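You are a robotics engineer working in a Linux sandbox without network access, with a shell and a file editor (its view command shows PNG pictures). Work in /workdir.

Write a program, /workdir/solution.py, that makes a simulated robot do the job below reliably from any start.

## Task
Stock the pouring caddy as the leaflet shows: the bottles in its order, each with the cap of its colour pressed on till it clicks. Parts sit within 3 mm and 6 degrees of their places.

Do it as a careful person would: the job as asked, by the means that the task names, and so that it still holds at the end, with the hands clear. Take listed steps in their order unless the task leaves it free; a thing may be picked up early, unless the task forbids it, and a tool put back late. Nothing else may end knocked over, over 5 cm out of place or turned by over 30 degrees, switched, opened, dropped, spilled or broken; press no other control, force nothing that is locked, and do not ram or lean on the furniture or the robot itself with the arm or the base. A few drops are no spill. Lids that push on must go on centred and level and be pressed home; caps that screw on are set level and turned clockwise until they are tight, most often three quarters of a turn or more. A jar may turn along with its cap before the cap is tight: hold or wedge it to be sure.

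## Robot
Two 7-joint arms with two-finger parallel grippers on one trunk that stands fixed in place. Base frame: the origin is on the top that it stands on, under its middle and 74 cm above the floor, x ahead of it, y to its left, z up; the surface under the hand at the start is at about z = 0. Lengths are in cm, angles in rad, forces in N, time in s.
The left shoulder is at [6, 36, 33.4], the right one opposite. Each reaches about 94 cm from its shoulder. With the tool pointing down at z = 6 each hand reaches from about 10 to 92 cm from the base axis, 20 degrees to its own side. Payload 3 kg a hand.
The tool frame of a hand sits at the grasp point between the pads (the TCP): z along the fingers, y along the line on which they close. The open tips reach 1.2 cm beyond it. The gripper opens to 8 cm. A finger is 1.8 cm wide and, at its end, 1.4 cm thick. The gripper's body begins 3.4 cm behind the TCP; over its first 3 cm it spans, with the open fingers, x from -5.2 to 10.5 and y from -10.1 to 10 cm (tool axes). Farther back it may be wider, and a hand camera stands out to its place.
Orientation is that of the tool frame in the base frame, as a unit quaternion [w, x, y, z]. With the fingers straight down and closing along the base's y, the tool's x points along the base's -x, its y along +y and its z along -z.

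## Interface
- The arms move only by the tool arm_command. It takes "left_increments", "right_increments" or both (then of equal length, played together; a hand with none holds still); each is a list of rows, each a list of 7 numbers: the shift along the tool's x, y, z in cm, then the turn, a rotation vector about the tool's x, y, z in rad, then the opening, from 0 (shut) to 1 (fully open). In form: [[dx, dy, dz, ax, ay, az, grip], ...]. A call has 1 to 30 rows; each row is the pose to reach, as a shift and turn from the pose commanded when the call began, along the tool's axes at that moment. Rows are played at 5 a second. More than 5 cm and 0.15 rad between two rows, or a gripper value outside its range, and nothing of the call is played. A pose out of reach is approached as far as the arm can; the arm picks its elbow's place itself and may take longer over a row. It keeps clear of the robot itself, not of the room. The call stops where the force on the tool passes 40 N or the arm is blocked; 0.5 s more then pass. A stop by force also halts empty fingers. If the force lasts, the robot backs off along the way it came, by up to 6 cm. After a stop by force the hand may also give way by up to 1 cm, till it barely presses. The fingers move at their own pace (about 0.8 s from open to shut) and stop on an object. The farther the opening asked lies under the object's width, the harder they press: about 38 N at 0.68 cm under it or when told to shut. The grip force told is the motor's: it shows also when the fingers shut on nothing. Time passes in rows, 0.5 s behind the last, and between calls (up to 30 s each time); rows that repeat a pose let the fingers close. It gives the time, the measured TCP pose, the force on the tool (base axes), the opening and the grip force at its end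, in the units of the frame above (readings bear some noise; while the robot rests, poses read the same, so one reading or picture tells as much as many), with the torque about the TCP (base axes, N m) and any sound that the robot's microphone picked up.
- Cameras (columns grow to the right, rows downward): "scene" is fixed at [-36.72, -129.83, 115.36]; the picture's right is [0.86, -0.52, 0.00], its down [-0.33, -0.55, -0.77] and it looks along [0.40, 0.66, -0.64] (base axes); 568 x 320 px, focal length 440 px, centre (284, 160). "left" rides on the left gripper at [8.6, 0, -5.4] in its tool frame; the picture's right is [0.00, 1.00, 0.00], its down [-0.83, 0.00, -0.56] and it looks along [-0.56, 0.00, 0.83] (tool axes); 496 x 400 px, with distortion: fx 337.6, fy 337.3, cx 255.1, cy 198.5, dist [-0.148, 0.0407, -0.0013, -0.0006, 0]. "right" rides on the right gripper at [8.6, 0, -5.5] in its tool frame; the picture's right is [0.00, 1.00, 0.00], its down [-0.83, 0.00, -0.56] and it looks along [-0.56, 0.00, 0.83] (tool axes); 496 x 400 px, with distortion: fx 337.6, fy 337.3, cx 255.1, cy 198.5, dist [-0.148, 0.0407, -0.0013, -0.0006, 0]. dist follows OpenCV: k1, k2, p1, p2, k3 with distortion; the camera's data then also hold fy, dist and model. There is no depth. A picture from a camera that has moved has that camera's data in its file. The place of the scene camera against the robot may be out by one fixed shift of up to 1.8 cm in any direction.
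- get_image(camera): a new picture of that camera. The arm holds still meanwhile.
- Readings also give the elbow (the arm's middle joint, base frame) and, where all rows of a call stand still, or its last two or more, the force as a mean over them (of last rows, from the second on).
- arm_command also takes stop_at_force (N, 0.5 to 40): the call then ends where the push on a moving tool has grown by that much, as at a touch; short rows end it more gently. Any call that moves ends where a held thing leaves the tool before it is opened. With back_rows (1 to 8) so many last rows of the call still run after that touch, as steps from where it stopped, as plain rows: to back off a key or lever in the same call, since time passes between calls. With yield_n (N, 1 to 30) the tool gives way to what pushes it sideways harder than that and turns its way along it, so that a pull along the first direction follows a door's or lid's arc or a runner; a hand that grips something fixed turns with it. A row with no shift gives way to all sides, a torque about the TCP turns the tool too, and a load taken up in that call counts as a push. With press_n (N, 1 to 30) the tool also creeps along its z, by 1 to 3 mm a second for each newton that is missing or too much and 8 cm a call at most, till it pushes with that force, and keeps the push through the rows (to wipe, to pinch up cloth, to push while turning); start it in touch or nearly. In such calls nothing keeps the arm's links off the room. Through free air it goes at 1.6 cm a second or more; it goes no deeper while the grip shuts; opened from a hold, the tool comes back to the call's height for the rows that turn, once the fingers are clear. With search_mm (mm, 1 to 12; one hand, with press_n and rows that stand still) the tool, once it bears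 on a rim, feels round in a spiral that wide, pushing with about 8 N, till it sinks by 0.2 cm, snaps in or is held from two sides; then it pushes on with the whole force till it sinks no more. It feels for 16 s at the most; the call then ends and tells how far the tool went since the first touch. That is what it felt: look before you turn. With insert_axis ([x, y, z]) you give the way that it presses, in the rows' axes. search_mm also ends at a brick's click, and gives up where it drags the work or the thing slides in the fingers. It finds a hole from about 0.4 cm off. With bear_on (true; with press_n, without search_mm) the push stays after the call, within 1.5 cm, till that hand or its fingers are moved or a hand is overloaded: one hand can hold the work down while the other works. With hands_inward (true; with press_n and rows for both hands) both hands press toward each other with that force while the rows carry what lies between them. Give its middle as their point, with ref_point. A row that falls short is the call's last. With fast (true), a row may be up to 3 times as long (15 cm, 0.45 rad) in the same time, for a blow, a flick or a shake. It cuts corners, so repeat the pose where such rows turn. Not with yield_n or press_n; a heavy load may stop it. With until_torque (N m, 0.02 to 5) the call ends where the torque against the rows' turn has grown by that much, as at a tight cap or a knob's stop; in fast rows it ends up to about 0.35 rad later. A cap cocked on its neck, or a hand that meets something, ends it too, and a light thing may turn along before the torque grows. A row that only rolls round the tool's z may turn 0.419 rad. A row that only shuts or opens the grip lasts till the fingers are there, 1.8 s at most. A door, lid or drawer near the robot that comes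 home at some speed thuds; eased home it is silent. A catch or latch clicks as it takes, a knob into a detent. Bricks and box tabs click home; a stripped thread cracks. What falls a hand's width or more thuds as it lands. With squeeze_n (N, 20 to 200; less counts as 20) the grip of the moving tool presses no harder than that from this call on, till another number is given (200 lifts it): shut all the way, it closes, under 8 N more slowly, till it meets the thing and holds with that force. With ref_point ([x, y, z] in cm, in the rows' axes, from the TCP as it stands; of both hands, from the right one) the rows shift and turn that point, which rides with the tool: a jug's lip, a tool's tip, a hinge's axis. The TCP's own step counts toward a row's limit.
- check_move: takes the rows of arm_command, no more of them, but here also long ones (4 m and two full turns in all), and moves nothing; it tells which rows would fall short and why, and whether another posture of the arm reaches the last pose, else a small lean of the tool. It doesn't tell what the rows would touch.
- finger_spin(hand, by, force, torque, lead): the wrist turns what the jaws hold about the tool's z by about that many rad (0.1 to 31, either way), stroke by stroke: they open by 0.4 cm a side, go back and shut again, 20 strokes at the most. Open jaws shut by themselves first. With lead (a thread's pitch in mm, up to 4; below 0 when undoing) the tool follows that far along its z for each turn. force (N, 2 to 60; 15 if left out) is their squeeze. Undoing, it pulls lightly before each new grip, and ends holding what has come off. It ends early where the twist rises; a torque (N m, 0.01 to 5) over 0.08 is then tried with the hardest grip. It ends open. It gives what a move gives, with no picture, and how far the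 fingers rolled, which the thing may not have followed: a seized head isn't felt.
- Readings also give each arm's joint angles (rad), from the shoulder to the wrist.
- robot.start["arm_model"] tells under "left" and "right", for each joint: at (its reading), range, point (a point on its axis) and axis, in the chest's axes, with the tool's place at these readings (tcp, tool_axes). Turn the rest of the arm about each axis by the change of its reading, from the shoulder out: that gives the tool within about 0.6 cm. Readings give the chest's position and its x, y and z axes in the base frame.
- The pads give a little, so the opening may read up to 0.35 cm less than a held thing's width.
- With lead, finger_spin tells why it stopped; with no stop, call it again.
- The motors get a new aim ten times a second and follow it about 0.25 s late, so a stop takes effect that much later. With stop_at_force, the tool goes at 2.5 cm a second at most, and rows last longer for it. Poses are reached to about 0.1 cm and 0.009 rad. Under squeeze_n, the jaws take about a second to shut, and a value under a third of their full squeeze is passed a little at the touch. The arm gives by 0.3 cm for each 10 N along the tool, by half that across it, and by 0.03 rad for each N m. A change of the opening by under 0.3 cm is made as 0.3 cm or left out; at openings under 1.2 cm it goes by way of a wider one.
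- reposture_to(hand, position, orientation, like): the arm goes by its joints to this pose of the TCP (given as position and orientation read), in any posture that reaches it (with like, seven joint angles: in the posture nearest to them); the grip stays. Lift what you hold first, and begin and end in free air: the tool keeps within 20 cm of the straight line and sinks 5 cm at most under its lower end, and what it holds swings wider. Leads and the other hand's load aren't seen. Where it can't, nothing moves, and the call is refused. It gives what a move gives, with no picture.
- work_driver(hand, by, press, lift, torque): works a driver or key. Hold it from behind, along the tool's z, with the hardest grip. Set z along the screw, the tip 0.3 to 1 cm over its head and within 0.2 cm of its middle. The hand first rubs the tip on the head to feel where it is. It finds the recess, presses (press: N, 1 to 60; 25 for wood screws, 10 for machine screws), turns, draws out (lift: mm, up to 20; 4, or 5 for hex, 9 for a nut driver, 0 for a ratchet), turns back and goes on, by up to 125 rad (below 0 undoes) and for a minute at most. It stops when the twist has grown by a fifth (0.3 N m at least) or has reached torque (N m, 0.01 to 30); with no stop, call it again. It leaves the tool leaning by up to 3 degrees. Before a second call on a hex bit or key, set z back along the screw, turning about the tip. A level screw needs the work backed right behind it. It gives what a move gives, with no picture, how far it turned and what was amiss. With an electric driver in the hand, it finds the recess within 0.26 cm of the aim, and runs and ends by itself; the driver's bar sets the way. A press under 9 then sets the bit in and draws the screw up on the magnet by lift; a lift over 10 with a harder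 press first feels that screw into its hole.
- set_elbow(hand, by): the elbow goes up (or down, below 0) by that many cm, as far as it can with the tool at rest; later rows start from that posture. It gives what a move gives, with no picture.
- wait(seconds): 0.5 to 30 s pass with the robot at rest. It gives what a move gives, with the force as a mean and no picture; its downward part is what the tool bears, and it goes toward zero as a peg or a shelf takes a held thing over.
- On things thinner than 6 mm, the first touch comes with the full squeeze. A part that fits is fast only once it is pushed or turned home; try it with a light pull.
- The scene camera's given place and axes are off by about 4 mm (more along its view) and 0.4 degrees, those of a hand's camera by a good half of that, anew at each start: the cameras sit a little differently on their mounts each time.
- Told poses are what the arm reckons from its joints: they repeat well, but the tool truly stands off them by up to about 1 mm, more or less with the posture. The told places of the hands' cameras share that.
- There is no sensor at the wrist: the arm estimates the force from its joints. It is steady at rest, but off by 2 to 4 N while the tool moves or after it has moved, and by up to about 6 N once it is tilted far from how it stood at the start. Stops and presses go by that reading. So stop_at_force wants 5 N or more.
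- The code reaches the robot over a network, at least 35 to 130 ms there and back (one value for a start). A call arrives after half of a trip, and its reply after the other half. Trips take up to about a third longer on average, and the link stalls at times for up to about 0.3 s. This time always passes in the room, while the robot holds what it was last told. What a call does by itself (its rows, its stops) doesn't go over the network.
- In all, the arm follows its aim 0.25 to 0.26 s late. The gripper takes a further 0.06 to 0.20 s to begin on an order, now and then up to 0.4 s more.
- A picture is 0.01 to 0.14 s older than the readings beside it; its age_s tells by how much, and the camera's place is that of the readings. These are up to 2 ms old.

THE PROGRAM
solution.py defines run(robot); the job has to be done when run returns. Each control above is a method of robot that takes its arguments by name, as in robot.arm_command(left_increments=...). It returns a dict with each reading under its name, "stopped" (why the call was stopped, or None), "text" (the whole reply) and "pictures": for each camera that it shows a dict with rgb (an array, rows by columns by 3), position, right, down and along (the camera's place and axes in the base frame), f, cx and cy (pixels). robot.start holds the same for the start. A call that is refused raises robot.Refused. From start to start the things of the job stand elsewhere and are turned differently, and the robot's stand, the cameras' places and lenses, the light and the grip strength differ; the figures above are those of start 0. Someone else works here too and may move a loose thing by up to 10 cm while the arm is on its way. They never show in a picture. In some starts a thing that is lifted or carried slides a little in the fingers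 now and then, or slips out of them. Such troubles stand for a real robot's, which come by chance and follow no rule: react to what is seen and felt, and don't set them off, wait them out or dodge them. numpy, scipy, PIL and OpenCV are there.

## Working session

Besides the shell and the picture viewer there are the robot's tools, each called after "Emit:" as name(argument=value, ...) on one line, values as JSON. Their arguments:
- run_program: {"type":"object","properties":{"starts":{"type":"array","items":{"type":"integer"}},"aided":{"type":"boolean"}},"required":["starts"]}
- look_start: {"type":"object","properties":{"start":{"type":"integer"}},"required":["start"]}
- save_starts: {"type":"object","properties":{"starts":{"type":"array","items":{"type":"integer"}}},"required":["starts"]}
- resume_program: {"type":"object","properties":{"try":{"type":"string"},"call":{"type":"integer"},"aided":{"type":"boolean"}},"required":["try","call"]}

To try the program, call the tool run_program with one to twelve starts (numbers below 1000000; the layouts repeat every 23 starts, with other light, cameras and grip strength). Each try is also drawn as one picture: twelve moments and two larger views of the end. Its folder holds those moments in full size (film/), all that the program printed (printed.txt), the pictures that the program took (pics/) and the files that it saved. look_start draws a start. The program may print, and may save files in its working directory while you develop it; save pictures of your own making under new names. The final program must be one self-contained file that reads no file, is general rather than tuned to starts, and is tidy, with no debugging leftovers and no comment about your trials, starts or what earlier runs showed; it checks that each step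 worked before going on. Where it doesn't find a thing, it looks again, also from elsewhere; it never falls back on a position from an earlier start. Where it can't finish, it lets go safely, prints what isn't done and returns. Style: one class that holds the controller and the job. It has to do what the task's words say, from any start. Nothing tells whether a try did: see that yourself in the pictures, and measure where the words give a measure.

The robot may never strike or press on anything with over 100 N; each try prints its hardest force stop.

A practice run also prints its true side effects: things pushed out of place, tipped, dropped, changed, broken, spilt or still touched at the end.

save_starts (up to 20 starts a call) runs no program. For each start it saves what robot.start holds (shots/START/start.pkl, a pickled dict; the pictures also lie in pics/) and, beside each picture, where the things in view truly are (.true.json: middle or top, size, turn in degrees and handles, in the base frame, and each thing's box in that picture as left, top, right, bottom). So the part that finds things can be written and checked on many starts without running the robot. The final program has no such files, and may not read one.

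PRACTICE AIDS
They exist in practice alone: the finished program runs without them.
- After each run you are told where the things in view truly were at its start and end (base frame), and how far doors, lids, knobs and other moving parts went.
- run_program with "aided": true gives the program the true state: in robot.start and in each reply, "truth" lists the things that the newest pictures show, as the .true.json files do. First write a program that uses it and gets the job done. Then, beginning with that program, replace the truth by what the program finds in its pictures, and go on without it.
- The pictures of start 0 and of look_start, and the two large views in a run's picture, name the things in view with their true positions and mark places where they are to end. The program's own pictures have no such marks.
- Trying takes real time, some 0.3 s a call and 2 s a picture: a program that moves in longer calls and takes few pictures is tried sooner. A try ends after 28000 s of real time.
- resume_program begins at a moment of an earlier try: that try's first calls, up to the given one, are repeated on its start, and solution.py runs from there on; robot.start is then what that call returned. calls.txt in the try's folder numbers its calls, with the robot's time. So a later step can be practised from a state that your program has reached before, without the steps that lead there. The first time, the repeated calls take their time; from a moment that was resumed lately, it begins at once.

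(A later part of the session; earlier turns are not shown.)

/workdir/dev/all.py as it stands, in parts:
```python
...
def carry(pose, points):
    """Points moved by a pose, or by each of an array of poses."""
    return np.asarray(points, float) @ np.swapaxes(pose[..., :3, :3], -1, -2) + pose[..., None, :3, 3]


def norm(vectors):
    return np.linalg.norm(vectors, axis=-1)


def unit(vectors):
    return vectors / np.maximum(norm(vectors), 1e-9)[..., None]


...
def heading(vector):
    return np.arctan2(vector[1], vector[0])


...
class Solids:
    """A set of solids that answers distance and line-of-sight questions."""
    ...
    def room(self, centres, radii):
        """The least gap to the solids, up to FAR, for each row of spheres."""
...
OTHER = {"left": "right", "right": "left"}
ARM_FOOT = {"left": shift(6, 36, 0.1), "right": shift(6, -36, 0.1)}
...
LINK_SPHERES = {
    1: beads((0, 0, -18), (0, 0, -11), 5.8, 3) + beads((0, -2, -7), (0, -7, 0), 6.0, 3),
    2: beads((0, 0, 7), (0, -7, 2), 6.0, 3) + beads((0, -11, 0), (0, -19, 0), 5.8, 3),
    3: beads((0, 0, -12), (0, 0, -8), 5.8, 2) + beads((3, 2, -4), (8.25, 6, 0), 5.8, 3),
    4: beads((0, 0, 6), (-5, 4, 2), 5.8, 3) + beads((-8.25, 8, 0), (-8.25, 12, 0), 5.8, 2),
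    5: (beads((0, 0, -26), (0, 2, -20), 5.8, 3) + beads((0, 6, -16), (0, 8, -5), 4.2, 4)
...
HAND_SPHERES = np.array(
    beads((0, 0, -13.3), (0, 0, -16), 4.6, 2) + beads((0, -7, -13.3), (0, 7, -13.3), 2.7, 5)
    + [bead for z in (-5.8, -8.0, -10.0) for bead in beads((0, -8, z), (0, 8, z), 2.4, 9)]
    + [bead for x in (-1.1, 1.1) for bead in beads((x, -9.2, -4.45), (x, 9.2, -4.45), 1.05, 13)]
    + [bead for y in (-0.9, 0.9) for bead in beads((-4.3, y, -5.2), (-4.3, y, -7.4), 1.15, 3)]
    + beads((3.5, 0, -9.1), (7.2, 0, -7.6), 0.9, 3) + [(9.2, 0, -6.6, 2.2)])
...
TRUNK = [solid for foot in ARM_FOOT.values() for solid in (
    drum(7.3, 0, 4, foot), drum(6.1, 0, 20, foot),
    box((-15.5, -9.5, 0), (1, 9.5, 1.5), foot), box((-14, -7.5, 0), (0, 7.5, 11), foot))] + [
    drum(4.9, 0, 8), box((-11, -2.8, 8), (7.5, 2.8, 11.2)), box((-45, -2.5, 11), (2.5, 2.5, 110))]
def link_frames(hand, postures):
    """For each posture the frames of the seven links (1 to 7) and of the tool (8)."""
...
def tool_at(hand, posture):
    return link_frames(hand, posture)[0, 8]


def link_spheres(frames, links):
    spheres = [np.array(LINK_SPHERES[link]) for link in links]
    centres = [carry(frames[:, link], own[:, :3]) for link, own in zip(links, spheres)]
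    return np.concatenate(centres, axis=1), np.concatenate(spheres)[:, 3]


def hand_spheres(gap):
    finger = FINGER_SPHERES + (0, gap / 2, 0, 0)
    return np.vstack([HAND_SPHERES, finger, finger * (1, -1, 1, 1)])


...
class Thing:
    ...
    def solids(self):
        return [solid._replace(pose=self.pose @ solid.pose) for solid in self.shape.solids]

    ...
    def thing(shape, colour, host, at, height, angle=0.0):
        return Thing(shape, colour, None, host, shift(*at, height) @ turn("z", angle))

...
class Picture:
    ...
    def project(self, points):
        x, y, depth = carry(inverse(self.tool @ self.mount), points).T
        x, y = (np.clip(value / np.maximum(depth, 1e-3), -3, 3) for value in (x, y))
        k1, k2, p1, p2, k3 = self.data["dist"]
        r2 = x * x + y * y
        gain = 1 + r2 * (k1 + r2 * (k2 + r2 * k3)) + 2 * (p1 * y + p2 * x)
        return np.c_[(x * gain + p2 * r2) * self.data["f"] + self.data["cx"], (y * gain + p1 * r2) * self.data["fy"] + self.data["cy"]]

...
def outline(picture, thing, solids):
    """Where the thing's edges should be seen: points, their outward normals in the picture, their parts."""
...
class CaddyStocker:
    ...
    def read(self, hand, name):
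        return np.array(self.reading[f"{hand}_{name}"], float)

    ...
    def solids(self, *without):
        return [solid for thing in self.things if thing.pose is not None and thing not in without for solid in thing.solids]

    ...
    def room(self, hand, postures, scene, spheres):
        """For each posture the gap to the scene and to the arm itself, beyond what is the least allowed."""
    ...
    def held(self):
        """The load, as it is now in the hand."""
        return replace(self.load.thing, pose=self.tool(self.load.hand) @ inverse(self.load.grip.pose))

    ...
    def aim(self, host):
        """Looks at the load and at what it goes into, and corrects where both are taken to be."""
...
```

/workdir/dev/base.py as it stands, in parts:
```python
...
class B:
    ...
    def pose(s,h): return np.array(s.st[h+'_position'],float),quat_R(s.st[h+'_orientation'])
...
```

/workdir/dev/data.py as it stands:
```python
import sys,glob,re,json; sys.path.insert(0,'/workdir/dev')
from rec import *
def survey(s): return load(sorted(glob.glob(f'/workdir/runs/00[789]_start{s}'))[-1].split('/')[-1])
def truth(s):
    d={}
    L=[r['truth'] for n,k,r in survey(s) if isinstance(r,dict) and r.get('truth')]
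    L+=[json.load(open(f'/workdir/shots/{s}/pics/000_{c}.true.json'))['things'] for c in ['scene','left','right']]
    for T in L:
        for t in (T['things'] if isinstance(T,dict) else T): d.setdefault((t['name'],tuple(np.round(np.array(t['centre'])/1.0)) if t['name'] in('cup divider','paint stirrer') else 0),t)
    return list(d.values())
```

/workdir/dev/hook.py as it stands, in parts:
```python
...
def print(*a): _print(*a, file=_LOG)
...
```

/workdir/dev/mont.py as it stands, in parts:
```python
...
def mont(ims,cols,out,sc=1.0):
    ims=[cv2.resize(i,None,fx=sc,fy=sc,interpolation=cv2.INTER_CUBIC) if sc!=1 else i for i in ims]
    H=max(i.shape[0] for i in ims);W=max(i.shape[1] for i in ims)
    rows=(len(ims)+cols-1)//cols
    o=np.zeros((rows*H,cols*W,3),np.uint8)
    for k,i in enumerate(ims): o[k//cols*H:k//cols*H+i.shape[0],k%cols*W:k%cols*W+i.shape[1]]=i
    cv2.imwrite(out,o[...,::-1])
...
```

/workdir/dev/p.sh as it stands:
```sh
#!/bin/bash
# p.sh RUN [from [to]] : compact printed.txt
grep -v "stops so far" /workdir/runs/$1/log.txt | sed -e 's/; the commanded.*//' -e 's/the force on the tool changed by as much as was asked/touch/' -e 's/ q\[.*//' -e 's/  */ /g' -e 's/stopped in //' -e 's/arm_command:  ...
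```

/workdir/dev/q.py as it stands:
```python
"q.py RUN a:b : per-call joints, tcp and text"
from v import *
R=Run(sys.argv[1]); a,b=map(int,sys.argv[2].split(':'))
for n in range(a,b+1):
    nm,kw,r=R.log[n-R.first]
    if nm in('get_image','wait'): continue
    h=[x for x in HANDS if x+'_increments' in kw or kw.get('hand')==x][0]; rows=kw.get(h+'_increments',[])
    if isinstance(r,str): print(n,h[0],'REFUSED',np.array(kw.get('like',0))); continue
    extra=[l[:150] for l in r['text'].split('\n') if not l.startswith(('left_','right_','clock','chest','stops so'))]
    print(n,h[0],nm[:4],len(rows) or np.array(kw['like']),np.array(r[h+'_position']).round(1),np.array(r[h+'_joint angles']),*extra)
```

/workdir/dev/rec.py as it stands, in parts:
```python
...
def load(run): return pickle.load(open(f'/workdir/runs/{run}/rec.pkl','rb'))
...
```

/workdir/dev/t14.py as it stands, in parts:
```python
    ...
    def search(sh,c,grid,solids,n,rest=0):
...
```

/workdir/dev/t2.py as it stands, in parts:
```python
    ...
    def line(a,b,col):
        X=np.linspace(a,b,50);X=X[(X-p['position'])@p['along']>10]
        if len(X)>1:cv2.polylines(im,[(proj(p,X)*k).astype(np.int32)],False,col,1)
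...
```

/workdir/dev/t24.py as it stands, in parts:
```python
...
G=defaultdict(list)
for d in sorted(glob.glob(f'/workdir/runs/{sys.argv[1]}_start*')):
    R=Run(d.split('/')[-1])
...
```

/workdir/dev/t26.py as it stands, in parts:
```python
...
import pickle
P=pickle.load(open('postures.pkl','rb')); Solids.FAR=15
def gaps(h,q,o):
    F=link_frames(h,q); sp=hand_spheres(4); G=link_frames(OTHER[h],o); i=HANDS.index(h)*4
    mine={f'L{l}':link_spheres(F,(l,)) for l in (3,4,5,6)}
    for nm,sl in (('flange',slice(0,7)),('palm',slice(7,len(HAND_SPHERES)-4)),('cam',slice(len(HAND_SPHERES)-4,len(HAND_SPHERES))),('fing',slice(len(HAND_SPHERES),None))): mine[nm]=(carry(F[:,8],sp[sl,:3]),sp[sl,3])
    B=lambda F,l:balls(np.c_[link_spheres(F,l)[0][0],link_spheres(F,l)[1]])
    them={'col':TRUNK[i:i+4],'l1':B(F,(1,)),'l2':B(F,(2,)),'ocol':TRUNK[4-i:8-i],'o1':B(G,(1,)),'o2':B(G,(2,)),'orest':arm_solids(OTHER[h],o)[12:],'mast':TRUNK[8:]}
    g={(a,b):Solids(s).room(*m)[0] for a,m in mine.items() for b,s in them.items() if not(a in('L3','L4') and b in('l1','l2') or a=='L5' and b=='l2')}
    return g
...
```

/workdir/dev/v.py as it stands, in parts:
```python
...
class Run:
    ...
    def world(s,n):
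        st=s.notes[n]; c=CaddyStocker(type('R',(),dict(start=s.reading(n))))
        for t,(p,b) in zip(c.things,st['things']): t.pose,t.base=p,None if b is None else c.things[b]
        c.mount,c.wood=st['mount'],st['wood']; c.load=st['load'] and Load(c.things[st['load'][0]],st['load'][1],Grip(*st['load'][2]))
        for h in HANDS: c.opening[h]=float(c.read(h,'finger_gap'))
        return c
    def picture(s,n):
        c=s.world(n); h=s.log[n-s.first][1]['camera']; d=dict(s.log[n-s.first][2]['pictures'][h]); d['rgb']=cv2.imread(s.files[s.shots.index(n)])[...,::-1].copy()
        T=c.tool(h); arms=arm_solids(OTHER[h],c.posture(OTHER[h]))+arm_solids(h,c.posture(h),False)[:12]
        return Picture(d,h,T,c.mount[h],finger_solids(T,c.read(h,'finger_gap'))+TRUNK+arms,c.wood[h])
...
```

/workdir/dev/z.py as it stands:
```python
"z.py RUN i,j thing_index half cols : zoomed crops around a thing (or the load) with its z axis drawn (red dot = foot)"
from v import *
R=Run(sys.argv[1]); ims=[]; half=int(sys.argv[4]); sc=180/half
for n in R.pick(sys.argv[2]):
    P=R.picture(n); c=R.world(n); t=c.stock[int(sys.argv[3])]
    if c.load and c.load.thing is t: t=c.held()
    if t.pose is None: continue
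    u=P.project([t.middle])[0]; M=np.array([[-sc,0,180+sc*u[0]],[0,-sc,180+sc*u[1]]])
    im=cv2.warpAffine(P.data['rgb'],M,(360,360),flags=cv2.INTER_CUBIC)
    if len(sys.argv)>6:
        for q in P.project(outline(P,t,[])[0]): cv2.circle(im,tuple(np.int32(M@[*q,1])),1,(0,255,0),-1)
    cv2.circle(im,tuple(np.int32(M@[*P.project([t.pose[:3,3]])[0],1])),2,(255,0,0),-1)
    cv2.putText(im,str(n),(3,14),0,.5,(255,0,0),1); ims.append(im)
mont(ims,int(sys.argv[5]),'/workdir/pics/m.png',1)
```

```bash
cd /workdir/dev && export OMP_NUM_THREADS=1 OPENBLAS_NUM_THREADS=1 && python3 t25.py && grep -h STOP ../runs/015_start2/log.txt | cut -c1-200; sed -i 's/Solids.FAR=15/Solids.FAR=15.0/' t26.py && cat > t27.py <<'E'
from t26 import *
import collections
E=[p for p in P if p[0]=='edge']; G=[gaps(*p[3:6]) for p in E]
by=collections.defaultdict(list)
for g in G:
    g={k:v for k,v in g.items() if k!=('L5','l1') or v<-.5}; k=min(g,key=g.get); by[k].append(g[k])
for k,v in sorted(by.items(),key=lambda kv:-len(kv[1])): print(k,len(v),np.percentile(v,[0,10,50,90,100]).round(1))
E
python3 t27.py
```

```text
Counter({"the arm would meet the robot's body": 784, 'the arm would meet the other arm': 356, 'it found no way there; nothing moved': 204, 'joint N, N at its end (N is at the shoulder': 1, 'the arm is stretched': 1}) Counter({'repo': 6501, 'free': 6094, 'edge': 703, 'refused': 149, 'limit': 2})
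  [185] STOP arm_command: stopped in row 16 (right hand): the arm was blocked (arm near the robot's body)
  [376] STOP arm_command: stopped in row 2 (left hand): the arm was blocked (arm near the robot's body)
  [454] STOP reposture_to: stopped (right hand): the force on the tool passed its limit at 40 N (the readings are from after the stop)
  [829] STOP arm_command: stopped in row 9 (right hand): the arm was blocked (arm near the robot's body)
  [865] STOP arm_command: stopped in row 4 (left hand): the force on the tool passed its limit at 51 N (the readings are from after the stop)
  [986] STOP reposture_to: stopped (right hand): the force on the tool passed its limit at 62 N (the readings are from after the stop)
('L6', 'l2') 87 [0.7 1.2 1.6 3.2 7.4]
('palm', 'o1') 73 [-1.  -0.2  0.7  1.6  3.8]
('palm', 'ocol') 62 [-0.   0.5  3.   4.2  4.5]
('flange', 'o1') 51 [-1.  -0.4  0.4  2.3  4.1]
('L6', 'o2') 50 [0.3 0.7 1.2 1.9 3.5]
('L6', 'l1') 47 [0.8 1.2 1.9 3.4 4.8]
('palm', 'o2') 47 [-0.4  0.3  0.8  1.8  2.6]
('flange', 'o2') 45 [-1.8 -0.8  1.   2.4  4. ]
('palm', 'col') 43 [-0.3  1.1  3.   4.   7. ]
('L6', 'o1') 38 [0.7 1.3 1.6 2.3 3.8]
('cam', 'o1') 28 [-0.9 -0.3  0.6  1.3  3.2]
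('cam', 'ocol') 23 [-0.2  0.   3.2  4.   4.2]
('fing', 'ocol') 16 [0.7 1.6 4.5 4.6 4.8]
('cam', 'col') 12 [1.4 1.6 2.  2.6 3.3]
('cam', 'o2') 10 [-0.1 -0.   0.5  0.8  0.9]
('L6', 'mast') 9 [-0.1  0.6  2.2  4.1  4.5]
('L5', 'o1') 9 [1.2 1.5 2.  2.2 2.6]
('L5', 'mast') 8 [0.6 0.7 2.4 3.1 3.1]
('L4', 'mast') 7 [-1.6 -0.1  1.6  2.8  3. ]
('palm', 'l2') 7 [-0.4 -0.4  1.6  2.   2.4]
('fing', 'col') 7 [1.8 2.2 4.  4.6 4.7]
('flange', 'l1') 5 [1.5 1.6 1.9 3.2 3.4]
('palm', 'l1') 4 [1.4 1.4 1.6 1.9 2. ]
('cam', 'l1') 2 [2.1 2.2 2.6 3.  3.1]
('palm', 'mast') 2 [-0.2 -0.1  0.1  0.4  0.4]
('fing', 'mast') 2 [-0.3 -0.   0.9  1.8  2.1]
('L5', 'o2') 2 [-1.2 -0.6  2.   4.5  5.2]
('cam', 'l2') 1 [1.5 1.5 1.5 1.5 1.5]
('L6', 'col') 1 [2.2 2.2 2.2 2.2 2.2]
('flange', 'l2') 1 [1.3 1.3 1.3 1.3 1.3]
('flange', 'col') 1 [2.2 2.2 2.2 2.2 2.2]
('fing', 'l1') 1 [2. 2. 2. 2. 2.]
('flange', 'ocol') 1 [2.3 2.3 2.3 2.3 2.3]
('cam', 'mast') 1 [-1. -1. -1. -1. -1.]
```

```bash
cd /workdir/dev && export OMP_NUM_THREADS=1 OPENBLAS_NUM_THREADS=1 && cat > t28.py <<'E'
from t26 import *
sp=hand_spheres(4)
S=14; im=np.full((50*S,3*34*S,3),255,np.uint8)
def allsph(h,q):
    F=link_frames(h,q); c,r=link_spheres(F,(5,6)); return np.vstack([c[0],carry(F[0,8],sp[:,:3])]),np.r_[r,sp[:,3]]
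G=[]
for kind in('free','edge'):
  for p in P:
    if (p[0] if p[0]!='repo' else 'free')!=kind or not p[1].startswith('015'): continue
    c,r=allsph(p[3],p[4])
    if kind=='edge':
        g=gaps(*p[3:6]); g.pop(('L5','l1')); mov=min(v for k,v in g.items() if k[1] not in('col','ocol'))
    for f in ARM_FOOT.values():
        d=c-f[:3,3]; rho=norm(d[:,:2]); g2=np.hypot(rho,np.maximum(d[:,2]-12,0))-r; i=g2.argmin()
        if g2[i]>16: continue
        n=unit(np.r_[d[i,:2],max(d[i,2]-12,0)]); s=d[i]-n*r[i]; a=abs(heading(s)); col=(200,200,200) if kind=='free' else (255,0,0) if mov>2.6 else (0,0,255)
        k=0 if a<.7 else 1 if a<1.4 else 2
        cv2.circle(im,(int((k*34+norm(s[:2]))*S),int((45-s[2])*S)),2,col,-1)
for k in range(3):
    for x in(0,5,10,15): cv2.line(im,((k*34+x)*S,0),((k*34+x)*S,45*S),(0,150,0),1)
for z in range(0,45,5): cv2.line(im,(0,(45-z)*S),(2000,(45-z)*S),(0,150,0),1)
cv2.imwrite('/workdir/pics/m.png',np.hstack([im[15*S:46*S,k*34*S:(k*34+18)*S] for k in range(3)])[...,::-1])
E
python3 t28.py; python3 q.py 015_start2 452:454 | cut -c1-200;  python3 q.py 015_start2 984:986 | cut -c1-200; grep survey ../runs/015_start2/log.txt
```

```text
452 r arm_ 3 [ 26.  -54.7   7.5] [ 1.65  0.04 -2.46  2.96 -1.97  0.29 -1.2 ] right joints allow a turn about the tool's z of: [3.142, -2.443]
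453 r repo [ 1.11 -0.26 -2.17  2.09 -2.11  0.86 -1.19] [ 29.6 -99.6  35.9] [ 1.14 -0.25 -2.21  2.09 -2.1   0.85 -1.19]
454 r repo [ 0.56 -0.56 -1.88  1.22 -2.25  1.42 -1.17] [  20.4 -107.4   48.3] [ 0.98 -0.32 -2.12  1.85 -2.12  1.   -1.2 ] stopped (right hand): the force on the tool passed its limit at 40 N (the read
984 r repo [-0.58 -0.01 -0.35  2.55 -1.5  -0.29  0.46] [ 45.7 -65.4  24.8] [-0.3  -0.01 -0.64  2.54 -1.51 -0.29  0.46]
985 r repo [-1.28 -0.16  0.16  2.41 -1.11 -0.31  0.54] [ 42.1 -80.3  42. ] [-1.19 -0.16  0.08  2.42 -1.08 -0.3   0.51]
986 r repo [-1.81  0.16  0.81  2.84 -0.9   0.38  0.96] [ 28.  -64.4   8. ] [-1.69  0.12  0.68  2.8  -0.87  0.29  0.93] stopped (right hand): the force on the tool passed its limit at 62 N (the reading
survey: missing [] caddy [31.11 47.97  2.1 ]
```

View /workdir/pics/m.png

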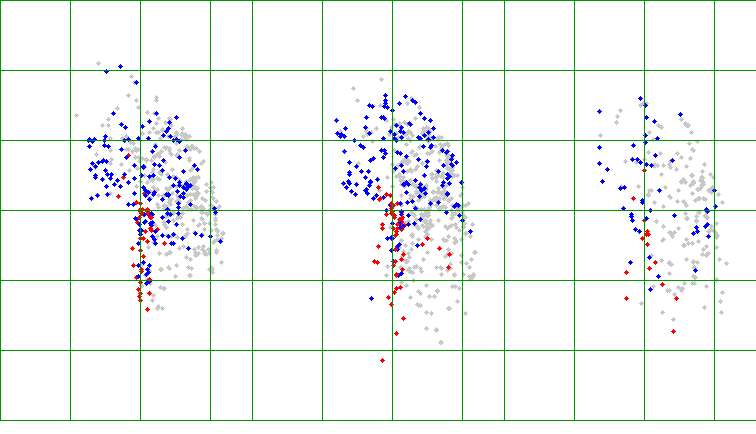

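```bash
cd /workdir/dev && export OMP_NUM_THREADS=1 OPENBLAS_NUM_THREADS=1 && cat > t29.py <<'E'
"fits link spheres to the robot's own clearance limit"
from lib import *
import pickle
P=[p for p in pickle.load(open('postures.pkl','rb')) if p[0] in('edge','free','repo')]
hs=hand_spheres(4); nH=len(HAND_SPHERES)
L={k:np.array(v,float) for k,v in LINK_SPHERES.items()}
L[1]=np.array([(0,0,-16,5.6),(0,0,-11,5.7),(0,-2,-7,6),(0,-4.5,-3.5,6),(0,-7,0,6),(0,-3,0,5.5)]); L[2]=np.array([(0,0,7,6),(0,-3.5,4.5,6),(0,-7,2,6),(0,-11,0,5.8),(0,-15,0,5.8),(0,-19,0,5.8)])
L[6]=np.array([(0,0,-1,5.3),(5,0,0,5.3),(8.8,-3,0,4.6),(8.8,1,0,4.9),(8.8,4,0,4.6)])
sph=np.vstack([L[k] for k in range(1,7)]+[hs]); link=np.concatenate([[k]*len(L[k]) for k in range(1,7)]+[[8]*len(hs)]); N=len(sph); n0=N-len(hs)
free=np.arange(n0+7); grp=np.r_[np.full(n0+7,0),np.full(nH-11,1),np.full(4,2),np.full(len(hs)-nH,3)]
F=np.array([link_frames(p[3],p[4])[0] for p in P]); G=np.array([link_frames(OTHER[p[3]],p[5])[0] for p in P]); edge=np.array([p[0]=='edge' for p in P])
far=np.flatnonzero((link>=6)|(link==5)&(np.arange(N)>=np.argmax(link==5)+3)); up=np.flatnonzero(link<=2); mov=np.flatnonzero(link>=3); oth=np.flatnonzero(link<=4)
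x0=np.r_[sph[free].ravel(),0,0,0,0,8.8,14.5,0]; x=x0.copy(); M=1.5; mast=Solids(TRUNK[8:]); Solids.FAR=9.
def ev(x,idx,jac=False):
    s=sph.copy(); s[free]=x[:4*len(free)].reshape(-1,4); e=x[4*len(free):]; s[:,3]+=e[:4][grp]*(grp>0)
    out=np.zeros(len(idx)); J=np.zeros((len(idx),len(x))); who=[]
    for k,i in enumerate(idx):
        A=np.einsum('nab,nb->na',F[i][link][:,:3,:3],s[:,:3])+F[i][link][:,:3,3]; B=np.einsum('nab,nb->na',G[i][link[oth]][:,:3,:3],s[oth,:3])+G[i][link[oth]][:,:3,3]
        c=[]
        for a,b,Bp,FF,nm in((far,up,A[up],F,'own'),(mov,oth,B,G,'oth')):
            d=norm(A[a][:,None]-Bp)-s[a,3][:,None]-s[b,3]; u,v=np.unravel_index(d.argmin(),d.shape); c.append((d[u,v],nm,a[u],unit(A[a[u]]-Bp[v]),b[v],FF))
        for f in ARM_FOOT.values():
            D=A[mov]-f[:3,3]; o=np.c_[norm(D[:,:2])-e[4],D[:,2]-e[5]]; d=norm(np.maximum(o,0))+np.minimum(o.max(1),0)-s[mov,3]; u=d.argmin(); w=unit(np.maximum(o[u],0)) if o[u].max()>0 else np.array([1.,0])
            c.append((d[u],'base',mov[u],np.r_[unit(D[u,:2])*w[0],w[1]],w,None))
        d=mast.room(A[mov][:,None],s[mov,3][:,None])-e[6]; u=d.argmin(); c.append((d[u],'mast',mov[u],np.zeros(3),None,None))
        d,nm,a,n,b,FF=min(c,key=lambda t:t[0]); out[k]=d-M; who.append((nm,link[a],grp[a],link[b] if FF is not None else 0))
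        if a<len(free): J[k,4*a:4*a+3]+=n@F[i][link[a]][:3,:3]; J[k,4*a+3]-=1
        else: J[k,4*len(free)+grp[a]]-=1
        if FF is not None: J[k,4*b:4*b+3]-=n@FF[i][link[b]][:3,:3]; J[k,4*b+3]-=1
        elif nm=='base': J[k,-3:-1]-=b
        else: J[k,-1]-=1
    return out,J,who
g=ev(x,range(len(P)))[0]; idx=np.flatnonzero(edge|(g<2)); E=edge[idx]; print(len(idx),E.sum())
for it in range(14):
    r,J,who=ev(x,idx); w=np.where(E,1,.5*(r<0))/(1+(r/.6)**2)
    if it in(0,13): print(it,'edge',np.percentile(r[E],[1,5,25,50,75,95,99]).round(2),'free<0',np.percentile(r[~E],[.5,2,10]).round(2))
    lam=np.full(len(x),.25); lam[-7:]=.05
    x=x+.7*np.linalg.solve((J.T*w)@J+np.diag(lam+.3),-(J.T*w)@r-lam*(x-x0))
s=x[:4*len(free)].reshape(-1,4)
for k in(1,2,3,4,5,6,8): print(k,s[link[free]==k].round(1).tolist())
print(x[-7:])
import collections; by=collections.defaultdict(list)
for a,b in zip(np.array(who,object)[E],r[E]): by[tuple(a)].append(b)
for k,v in sorted(by.items(),key=lambda kv:-len(kv[1]))[:16]: print(*k,len(v),np.percentile(v,[0,10,50,90,100]).round(1),end='; ')
for k in np.flatnonzero(E&(r>1.3)): print('\n',P[idx[k]][1:4],who[k][0],r[k].round(1),P[idx[k]][4],tool_at(P[idx[k]][3],P[idx[k]][4])[:3,3].round(0),end='')
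E
python3 t29.py
```

```text
2640 703
0 edge [-2.51 -1.87 -0.78 -0.2   0.19  0.81  2.49] free<0 [-3.73 -3.3  -2.72]
13 edge [-1.39 -0.58 -0.15  0.02  0.23  1.19  2.41] free<0 [-2.17 -1.68 -0.19]
1 [[-0.1, -0.0, -15.9, 5.5], [0.1, 0.1, -11.2, 4.8], [-0.0, -1.1, -6.4, 4.6], [0.1, -3.2, -2.1, 5.7], [-0.2, -8.0, 1.5, 5.7], [0.1, -3.0, 0.0, 5.6]]
2 [[-0.0, -1.7, 7.5, 6.1], [-0.1, -3.4, 4.4, 6.0], [0.1, -7.0, 1.9, 5.8], [-0.1, -11.0, -0.2, 5.9], [0.0, -15.0, 0.0, 5.8], [0.0, -19.0, 0.0, 5.8]]
3 [[0.0, 0.0, -12.0, 5.8], [0.0, 0.0, -8.0, 5.8], [3.0, 2.0, -4.0, 5.8], [5.6, 4.0, -2.0, 5.8], [8.2, 6.0, 0.0, 5.8]]
4 [[0.0, 0.0, 6.0, 6.2], [-2.5, 2.0, 4.0, 5.8], [-5.0, 4.0, 2.0, 5.1], [-8.2, 8.0, 0.0, 5.3], [-8.2, 12.0, 0.0, 5.8]]
5 [[0.0, 0.0, -26.0, 5.8], [0.0, 1.0, -23.0, 5.8], [0.0, 2.0, -20.0, 5.8], [0.0, 6.0, -16.0, 4.2], [-0.1, 6.3, -13.1, 4.2], [-0.5, 6.0, -8.9, 3.0], [-0.3, 7.4, -4.6, 3.3], [-0.1, 4.0, -0.0, 5.1], [-0.3, 8.1, 0.6, 4.8]]
6 [[-1.7, -1.2, 0.9, 5.2], [5.0, 0.0, 0.0, 5.3], [9.1, -2.9, 0.1, 4.4], [8.7, 1.3, -0.1, 4.6], [8.3, 4.4, 0.1, 4.6]]
8 [[0.0, 0.7, -13.1, 4.6], [-0.0, -0.1, -15.9, 4.6], [-0.5, -7.0, -12.0, 1.9], [0.0, -3.5, -13.3, 2.7], [0.0, 0.0, -13.3, 2.7], [0.1, 3.5, -13.3, 2.6], [0.3, 6.3, -12.7, 1.7]]
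[ 0.   -0.26 -0.59  0.28  8.94 14.06 -3.58]
base 8 1 0 140 [-1.5 -0.5  0.1  0.3  2. ]; oth 8 1 1 86 [-1.1 -0.5 -0.   0.7  3.2]; base 8 3 0 72 [-1.4 -0.3 -0.   0.4  1.6]; own 6 0 2 65 [-0.3 -0.2  0.1  0.7  1.9]; oth 6 0 2 51 [-0.6 -0.4 -0.1  0.1  0.3]; oth 8 1 2 49 [-0.7 -0.2  0.   0.5  1.4]; oth 6 0 1 43 [-0.3 -0.2 -0.   0.2  0.3]; own 6 0 1 33 [-0.8 -0.4  0.2  1.   1.1]; base 8 2 0 26 [-0.8 -0.5  0.2  0.7  1.2]; oth 8 0 2 25 [-1.2 -0.7 -0.   0.8  4.1]; oth 8 2 1 25 [-0.3 -0.2 -0.   0.3  0.3]; oth 8 0 1 19 [-0.4 -0.2 -0.   0.7  1. ]; oth 5 0 1 16 [-0.2 -0.1  0.1  0.2  1.5]; own 5 0 2 14 [-1.6 -1.5  0.1  1.4  1.5]; oth 8 2 2 10 [-0.2 -0.1  0.1  0.3  0.3]; own 8 1 2 7 [-0.3 -0.2  1.3  1.9  2.5]; 
 ('014_start11', 781, 'left') oth 4.1 [ 0.59  1.45  1.56  1.24 -1.46  1.6  -0.53] [ 23. -36.  18.]
 ('014_start11', 787, 'left') oth 3.2 [ 0.6   1.25  1.31  1.26 -1.2   1.44  1.02] [ 24. -36.  19.]
 ('014_start11', 797, 'left') oth 2.9 [ 0.59  1.53  1.65  1.24 -1.56  1.67  1.05] [ 23. -36.  18.]
 ('014_start8', 534, 'left') base 2.0 [ 0.59  1.14  1.1   1.42 -1.04  1.23 -2.02] [ 23. -34.  13.]
 ('015_start11', 383, 'left') own 1.6 [ 1.74  0.46 -2.55  2.94  0.3   1.58  0.06] [16. 44. 19.]
 ('015_start11', 578, 'left') oth 1.4 [ 0.2   0.88  1.44  2.12 -0.67  1.06 -0.41] [  5. -18.  21.]
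 ('015_start11', 616, 'left') own 1.9 [ 0.81  0.92 -1.31  2.88 -2.49  0.19 -1.17] [15. 65. 10.]
 ('015_start11', 620, 'left') own 1.7 [ 0.81  1.02 -1.21  2.86 -2.63  0.13 -1.25] [13. 64.  9.]
 ('015_start11', 622, 'left') own 1.5 [ 0.93  1.04 -1.33  2.9  -2.42  0.09 -1.12] [15. 64. 11.]
 ('015_start11', 852, 'left') mast 2.3 [ 2.29 -0.01 -0.82  2.64  0.13  0.45 -1.74] [10. -8. 15.]
 ('015_start11', 854, 'left') mast 2.8 [ 2.26 -0.01 -0.79  2.71  0.27  0.41 -2.1 ] [10. -5. 13.]
 ('015_start11', 1132, 'left') oth 1.5 [ 0.76  1.02  0.85  1.26 -0.02  1.06 -2.55] [ 16. -39.  20.]
 ('015_start11', 1134, 'left') oth 1.4 [ 0.8   1.13  0.88  1.09 -0.14  1.06 -2.91] [ 18. -42.  20.]
 ('015_start2', 138, 'left') own 2.5 [ 2.32  0.58 -2.6   2.97  0.44  1.49  1.49] [21. 37. 19.]
 ('015_start2', 140, 'left') own 1.3 [ 2.35  0.68 -2.69  2.93  0.35  1.64  1.74] [21. 38. 23.]
 ('015_start2', 142, 'left') own 1.5 [ 2.27  0.58 -2.62  2.91  0.41  1.64  1.25] [22. 37. 22.]
 ('015_start2', 144, 'left') own 1.4 [ 2.4   0.72 -2.68  2.94  0.43  1.62  1.44] [22. 36. 23.]
 ('015_start2', 168, 'left') mast 1.4 [-0.05  1.42  1.3   2.4  -0.92  1.14 -2.71] [ 2. -4.  9.]
 ('015_start2', 185, 'right') own 2.4 [ 1.35 -0.1  -2.58  3.01 -0.55  0.4   1.59] [ 15. -56.   4.]
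 ('015_start2', 1028, 'right') mast 2.5 [-0.13  0.72  1.05  2.81  0.26  0.55  0.92] [ 5. -7.  5.]
 ('015_start2', 1074, 'left') own 1.6 [ 2.31  0.49 -2.54  2.98  0.08  1.52 -0.8 ] [16. 41. 19.]
 ('015_start5', 1068, 'left') base 1.4 [ 0.48  1.23  0.99  1.68 -0.99  0.08 -1.73] [ 19. -39.  15.]
 ('015_start6', 286, 'right') oth 1.5 [ 0.67  0.49  0.76  1.99  0.11  1.27 -3.47] [ 9. 15. 18.]
 ('015_start6', 320, 'left') oth 3.1 [ 0.45  1.34  1.59  2.13 -1.36  1.51 -2.48] [ -5. -16.  17.]
 ('015_start6', 443, 'right') own 2.1 [ 1.24  0.62 -2.44  3.02  0.72  1.5  -2.34] [ 17. -48.  17.]
 ('015_start6', 720, 'right') own 1.3 [-1.33 -0.81  0.09  3.03 -0.3   1.81 -2.38] [  2. -46.  26.]
 ('015_start6', 780, 'right') base 1.3 [-0.76 -0.56 -1.75  2.96 -0.49  1.08  0.32] [  1. -49.   8.]
 ('015_start6', 782, 'right') base 1.4 [-0.26 -0.62 -2.15  2.8  -0.35  1.13  0.74] [  2. -50.   6.]
 ('015_start6', 784, 'right') base 1.6 [-0.79 -0.55 -1.79  2.9  -0.36  1.17  0.37] [ -0. -49.   9.]
 ('015_start8', 576, 'left') oth 1.3 [ 0.56  0.9   1.13  1.54 -0.84  1.32 -1.54] [ 19. -30.  22.]
 ('015_start8', 712, 'right') own 1.5 [-2.81  0.57  1.91  2.9  -1.09  1.27 -1.67] [ 18. -58.  13.]
 ('015_start8', 714, 'right') own 1.4 [-2.85  0.53  1.96  2.92 -1.07  1.16 -1.3 ] [ 20. -58.  13.]
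 ('015_start8', 718, 'right') own 1.4 [-2.83  0.48  1.97  2.92 -1.07  1.18 -1.6 ] [ 19. -58.  12.]
 ('015_start8', 842, 'left') mast 1.6 [-0.01  0.8   1.31  2.62 -0.68  0.29  1.32] [  2. -10.  15.]
```

```bash
cd /workdir && export OMP_NUM_THREADS=1 OPENBLAS_NUM_THREADS=1
dev/p.sh 014_start5 655 675; dev/p.sh 014_start2 498 580 | grep -v "HEARD"; cd dev; python3 z.py 014_start5 664,672 12 90 4 draw; cp ../pics/m.png /tmp/a.png; python3 z.py 014_start2 504,524 12 110 4 draw; python3 -c "
import cv2,numpy as np; a,b=cv2.imread('/tmp/a.png'),cv2.imread('/workdir/pics/m.png'); cv2.imwrite('/workdir/pics/m.png',np.hstack([a[:,:720],b[:,:720]]))"
```

```text
== [656] t=1007 real=1086 white split cup
 [656] pick white split cup [49.47 -28.07 2.5 ] right lean 0 w0.3 cost 0.8
 [661] resight white split cup 0.27 d [0.01 0.07 0. 0. 0. 0.39]
 [664] resight white split cup 0.10 d [0.03 0. 0. 0. 0. -0. ]
white split cup: the white split cup is no longer where it was
== [666] t=1023 real=1098 white split cup
 [672] pick white split cup [49.36 -28.08 2.5 ] right lean 0 w0.3 cost 0.7
 [675] resight white split cup 0.27 d [-0.03 -0.02 0. 0. 0. -0.01]
 [504] resight white split cup 0.59 d [0.18 0.7 0. 0. 0. 0.11]
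white split cup: the white split cup has shifted
== [504] t=719 real=760 white split cup
 [504] pick white split cup [43.63 14.11 2.5 ] left lean 0 w0.3 cost 0.6
 [507] resight white split cup 0.68 d [0.01 0. 0. 0. 0. -0.12]
 [510] resight white split cup 0.25 d [-0.06 -0.04 0. 0. 0. 0.03]
 [511] settle x0 miss [0.01 0. -0.01] rot [-0.42 0.22 -0.13] white split cup err [-0. -0.09 0. ] tilt 0
 [513] put seat [28.31 60.04 1.1 ] cost 1.5
 [517] aim [0.09 0.22] gap 0.23 dgrip [0.05 0. 0.33] [-0.02 -0.42 0.26] dhost [-0.18 -0.1 0. ] white split cup err [0.01 -0.09 0.04] tilt 0 brown caddy err [-0.09 -0.1 0.
 [520] aim [0.18 0.17] gap 0.23 dgrip [0. 0. 0.] [-0.03 -0.03 0.04] dhost [0. 0. 0.] white split cup err [0.06 -0.03 0.06] tilt 1 brown caddy err [-0.09 -0.1 0. ] tilt 0
 [524] settle x3 miss [-0.02 -0.04 -0.03] rot [0.07 0.12 -0.03] 
 [525] STOP row 3 (left hand): touch
 [526] STOP row 2 (left hand): it sank and bears again, or is held from two sides
 [526] TEXT the left tool went since the first touch: [0.44, 0.13, -1.07]
 [527] STOP row 3 (left hand): touch
white split cup: the white split cup does not go in
== [528] t=763 real=818 white split cup
 [528] put seat [28.1 59.94 1.1 ] cost 1.3
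 [531] aim [0.19 0.24] gap 0.26 dgrip [0.02 -0.01 0.03] [0.16 3.74 0.28] dhost [-0.01 0. 0. ] white split cup err [0.02 -0.05 0.03] tilt 7 brown caddy err [-0.1 -0.09 0. 
 [534] aim [0.04 0.05] gap 0.26 dgrip [0. -0. 0.] [0. 0. -0.] dhost [0. 0. 0.] white split cup err [0.07 -0.07 -0.01] tilt 3 brown caddy err [-0.1 -0.09 0. ] tilt 0
 [537] settle x2 miss [0.04 -0. -0.05] rot [0.06 -0.37 0.18] 
 [538] STOP row 3 (left hand): touch
 [539] TEXT the left tool went since the first touch: [0.74, -0.15, -0.81]
 [540] STOP row 2 (left hand): touch
white split cup: the white split cup does not go in
== [541] t=794 real=868 white split cup
 [541] put stopover [30. 93.78 0. ] cost 1.6
 [545] aim [0.09 0.17] gap 0.26 dgrip [0.09 0.02 0.52] [-0.06 4.32 -0.01] dhost None white split cup err [0.36 0.22 -0.81] tilt 22 
 [548] aim [0. 0.] gap 0.26 dgrip [0. 0. 0.] [-0. -0. -0.] dhost None white split cup err [0.42 0.22 -0.68] tilt 18 
 [549] settle x0 miss [-0.02 -0.05 0.01] rot [-0. 0.01 -0.12] 
 [550] release at [1.88 33.89 -1.2 ] F [-1. 0.4 -1.7]
== [553] t=812 real=893 white split cup
 [553] pick white split cup [30. 93.78 2.5 ] left lean 0 w0.3 cost 0.4
 [556] resight white split cup 0.00 d [0.29 -0.4 0. 0. 0. -3.08]
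white split cup: the white split cup is no longer where it was
== [556] t=815 real=896 white split cup
white split cup: the white split cup was not found
```

View /workdir/pics/m.png

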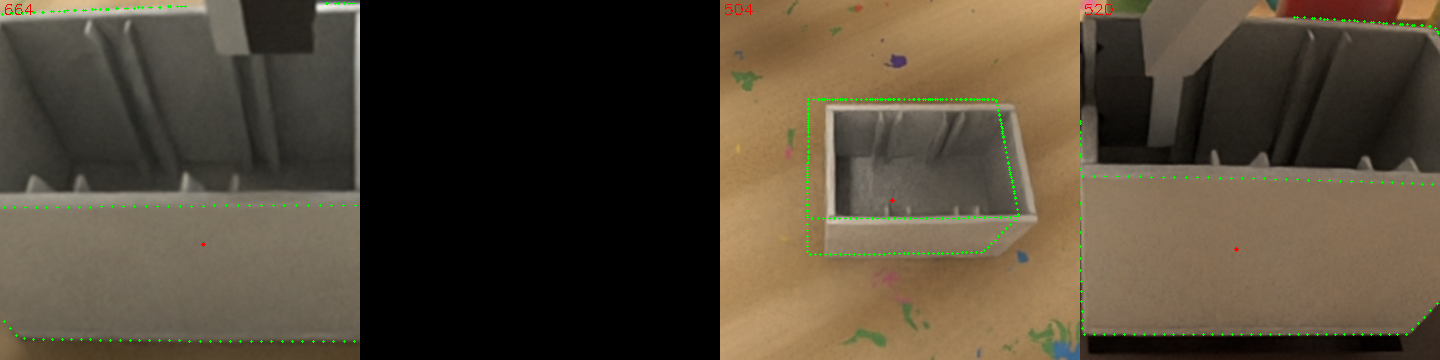

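```bash
cd /workdir/dev && export OMP_NUM_THREADS=1 OPENBLAS_NUM_THREADS=1 && cat > ins.py <<'E'
"ins.py RUNPREFIX [kind..]: insertions: clean count; else search offsets in the caddy's frame"
from v import *
import re,collections
ok=collections.Counter(); bad=collections.defaultdict(list)
for d in sorted(glob.glob(f'/workdir/runs/{sys.argv[1]}_start*'),key=lambda d:int(d.split('start')[1])):
    R=Run(d.split('/')[-1]); txt=open(d+'/log.txt').read()
    for blk in txt.split('\n== ')[1:]:
        if 'put seat' not in blk: continue
        name=re.sub(r'.*real=\d+ \w+ ','',blk.split('\n')[0]); b=blk[blk.index('put seat'):]
        if 'settle' not in b: continue
        m=re.search(r'\[(\d+)\] TEXT the \w+ tool went since the first touch: (\[.*\])',b); res='ok' if 'release at' in b else 'NO'
        if not m and res=='ok': ok[name]+=1; continue
        n=int(re.search(r'\[(\d+)\] settle',b).group(1)); c=R.world(max(k for k in R.notes if k<=n))
        bad[name].append(f"s{d.split('start')[1]}:{n} {res} {np.array(eval(m.group(2)))@c.caddy.pose[:3,:3] if m else ''}".replace('  ',' '))
for k in ok|collections.Counter(bad.keys()): print(k,'clean',ok[k],'|','; '.join(bad[k]))
E
python3 ins.py 014
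```

```text
bottle clean 67 | 
cap clean 57 | s6:314 NO [-0.05 -0.04 0. ]
strainer clean 10 | s3:1176 NO ; s9:1043 NO [-0.25 0.57 -0.31]; s9:1059 NO 
stirrer clean 11 | s1:998 ok [ 0.08 -0.03 -0.27]; s1:1028 NO [-0.04 0.01 -0.31]; s1:1043 NO [-0.61 0.16 -0.3 ]; s1:1056 NO [-0.4  0.85 -0.47]; s2:842 ok [-0.01 -0.06 -0.15]; s2:871 NO [-0.11 -0.06 -0.24]; s2:884 NO [-0.46 0.07 -0.28]; s5:894 NO [ 0.03 -0.11 -0.23]; s5:905 NO [ 0.17 -0.4 -0.3 ]; s5:918 NO [-0.38 -0.45 -0.21]; s5:933 NO [-0.51 -0.29 -0.23]; s6:971 ok [ 0.67 -0.23 -0.74]; s7:997 ok [ 0.27 -0.2 -2.13]; s7:1025 ok [ 0.16 0.24 -2.04]; s11:913 ok [ 0.13 0.29 -2.05]
divider clean 10 | s1:763 NO [ 0.01 -0.06 -0.13]; s1:775 NO [ 0.5  0.22 -0.18]; s1:787 NO [ 0.45 0.29 -0.24]; s1:798 NO [ 0.53 -0.19 -0.17]; s1:809 NO [-0.17 -0.59 -0.08]; s1:824 NO [ 0.31 0.5 -1.11]; s1:835 NO [ 0.47 -0.33 -0.14]; s1:847 ok [ 0.57 0.07 -0.18]; s8:615 ok [ 0.06 -0.22 -3.93]
split cup clean 3 | s0:703 NO [-0.02 -0.13 -0.42]; s0:714 NO [-0.22 -0.2 -0.12]; s1:724 NO [-0.04 -0.05 -0.45]; s1:736 ok [ 0.12 -0.4 -1.64]; s2:524 NO [-0.15 0.43 -1.07]; s2:537 NO [ 0.12 0.75 -0.81]; s3:1031 NO [ 0.08 0.58 -0.99]; s3:1042 ok [ 0.07 0.11 -1.95]; s7:828 NO [ 0.24 0.11 -0.36]; s7:839 NO [-0.05 1.05 -0.82]; s8:578 ok [-0.03 0.5 -1.32]; s9:764 ok [ 0.1  0.03 -1.82]
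canvas clean 5 | s0:813 ok [-0.08 -0.  -0.18]; s1:906 ok [ 0.65 0.11 -0.17]; s2:733 ok [-0.04 -0.03 -0.38]; s6:694 ok [-0.05 -0.09 -0.92]; s7:905 ok [ 0.  0. -0.9]; s9:852 NO ; s9:867 NO ; s9:919 NO ; s9:934 NO ; s9:981 NO ; s11:728 ok [ 0.02 0.01 -0.89]
measuring cup clean 3 | s1:969 ok [0.15 0.08 0.02]; s2:810 ok [-0.05 0.06 -1.83]; s7:963 ok [-0.12 -0.19 -0.63]
```

```bash
cd /workdir && export OMP_NUM_THREADS=1 OPENBLAS_NUM_THREADS=1 && cat > dev/tip.py <<'E'
"tip.py half cols RUN:call ... : zoom on the load's foot with load (green) and host (cyan) outlines, as known after the fit"
from v import *
ims=[]; half=int(sys.argv[1]); W=140; sc=W/half
for spec in sys.argv[3:]:
    run,n=spec.split(':'); R=Run(run); n=max(k for k in R.shots if k<=int(n)); P=R.picture(n); c=R.world(n); c.aim_picture=P; c.picture=lambda h:P; c.check_load=lambda:0
    host=c.load.thing.host
    try: c.aim(host)
    except Setback as e: print(e)
    t=c.held(); u=P.project([t.pose[:3,3]])[0]; M=np.array([[-sc,0,W+sc*u[0]],[0,-sc,W+sc*u[1]]])
    im=cv2.warpAffine(P.data['rgb'],M,(2*W,2*W),flags=cv2.INTER_CUBIC); im=np.uint8(255*(im/255.)**.7)
    for th,col,so in((t,(0,255,0),c.solids()),(host,(0,255,255),c.solids(host)+t.solids)):
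        for q in P.project(outline(P,th,so)[0]): cv2.circle(im,tuple(np.int32(M@[*q,1])),1,col,-1)
    cv2.putText(im,f'{run[9:]}:{n}',(3,14),0,.5,(255,0,0),1); ims.append(im)
mont(ims,int(sys.argv[2]),'/workdir/pics/m.png',1)
E
cd dev; python3 tip.py 35 5 014_start1:1028 014_start2:871 014_start5:894 014_start7:997 014_start7:1025 014_start11:913 014_start6:971 014_start1:763 014_start1:775 014_start8:615; cd ..; dev/p.sh 014_start5 872 895; dev/p.sh 014_start1 745 765
```

```text
 [874] seated True [0.62 0.59 0.51] [-0. 0.03 0. -0.08 0.01 0.08] wood stirrer err [-0.01 0.05 -0.05] tilt 0
== [874] t=1292 real=1406 wood stirrer
 [874] pick wood stirrer [47.84 -2.99 6.25] right lean 0 w0.3 cost 0.5
 [877] resight wood stirrer 0.48 d [-0.02 0.06 0. -0.46 -1.68 0.1 ]
 [880] resight wood stirrer 0.58 d [-0.02 0.07 -0. 0.24 -0.67 0.27]
 [882] settle x1 miss [0.04 0.06 0.02] rot [0.02 -0.06 0.01] wood stirrer err [0.07 -0.04 -0.06] tilt 0
 [884] put seat [29.43 22.45 1.1 ] cost 1.6
 [887] aim [0.71 0.81] gap 0.30 dgrip [0. -0.01 0. ] [-0.05 1.16 -0.08] dhost [0.06 -0.01 0. ] wood stirrer err [0.07 0.14 -0.08] tilt 2 brown caddy err [0.09 0.01 0. ] t
 [890] aim [0.54 0.56] gap 0.30 dgrip [-0. -0. -0.] [-0.01 -0.08 -0. ] dhost [0. 0. 0.] wood stirrer err [0.01 0.18 -0.03] tilt 4 brown caddy err [0.09 0.01 0. ] tilt 0
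 [894] settle x3 miss [-0.03 -0.03 0.01] rot [0.09 0.06 -0.15] 
 [895] STOP row 4 (right hand): touch
 [747] resight teal divider 0.69 d [-0.01 0.01 -0. -0.02 -0.57 -0.16]
 [750] resight teal divider 0.71 d [-0.01 0.01 0. 0.1 -0.41 -0.22]
 [751] settle x0 miss [-0.05 -0.03 -0.02] rot [-0.11 0.1 -0.1 ] teal divider err [-0.02 -0. 0. ] tilt 0
 [753] put seat [27.64 10. 2.48] cost 4.3
 [757] aim [0.59 0.62] gap 0.24 dgrip [0. -0. 0.01] [-0.08 -0.48 -0. ] dhost [0. 0.02 0.01] teal divider err [0.22 0.01 0.22] tilt 3 white split cup err [0.05 0.01 0.09] 
 [760] aim [0.59 0.7 ] gap 0.24 dgrip [-0. -0. 0.01] [-0.11 -0.36 0. ] dhost [-0. -0.02 0.02] teal divider err [0.16 -0.02 0.25] tilt 3 white split cup err [0.05 -0. 0.11
 [763] settle x2 miss [0.01 -0.03 -0. ] rot [0.04 0.22 -0.22] 
 [764] STOP row 3 (right hand): touch
 [765] TEXT the right tool went since the first touch: [-0.06, -0.01, -0.13]
```

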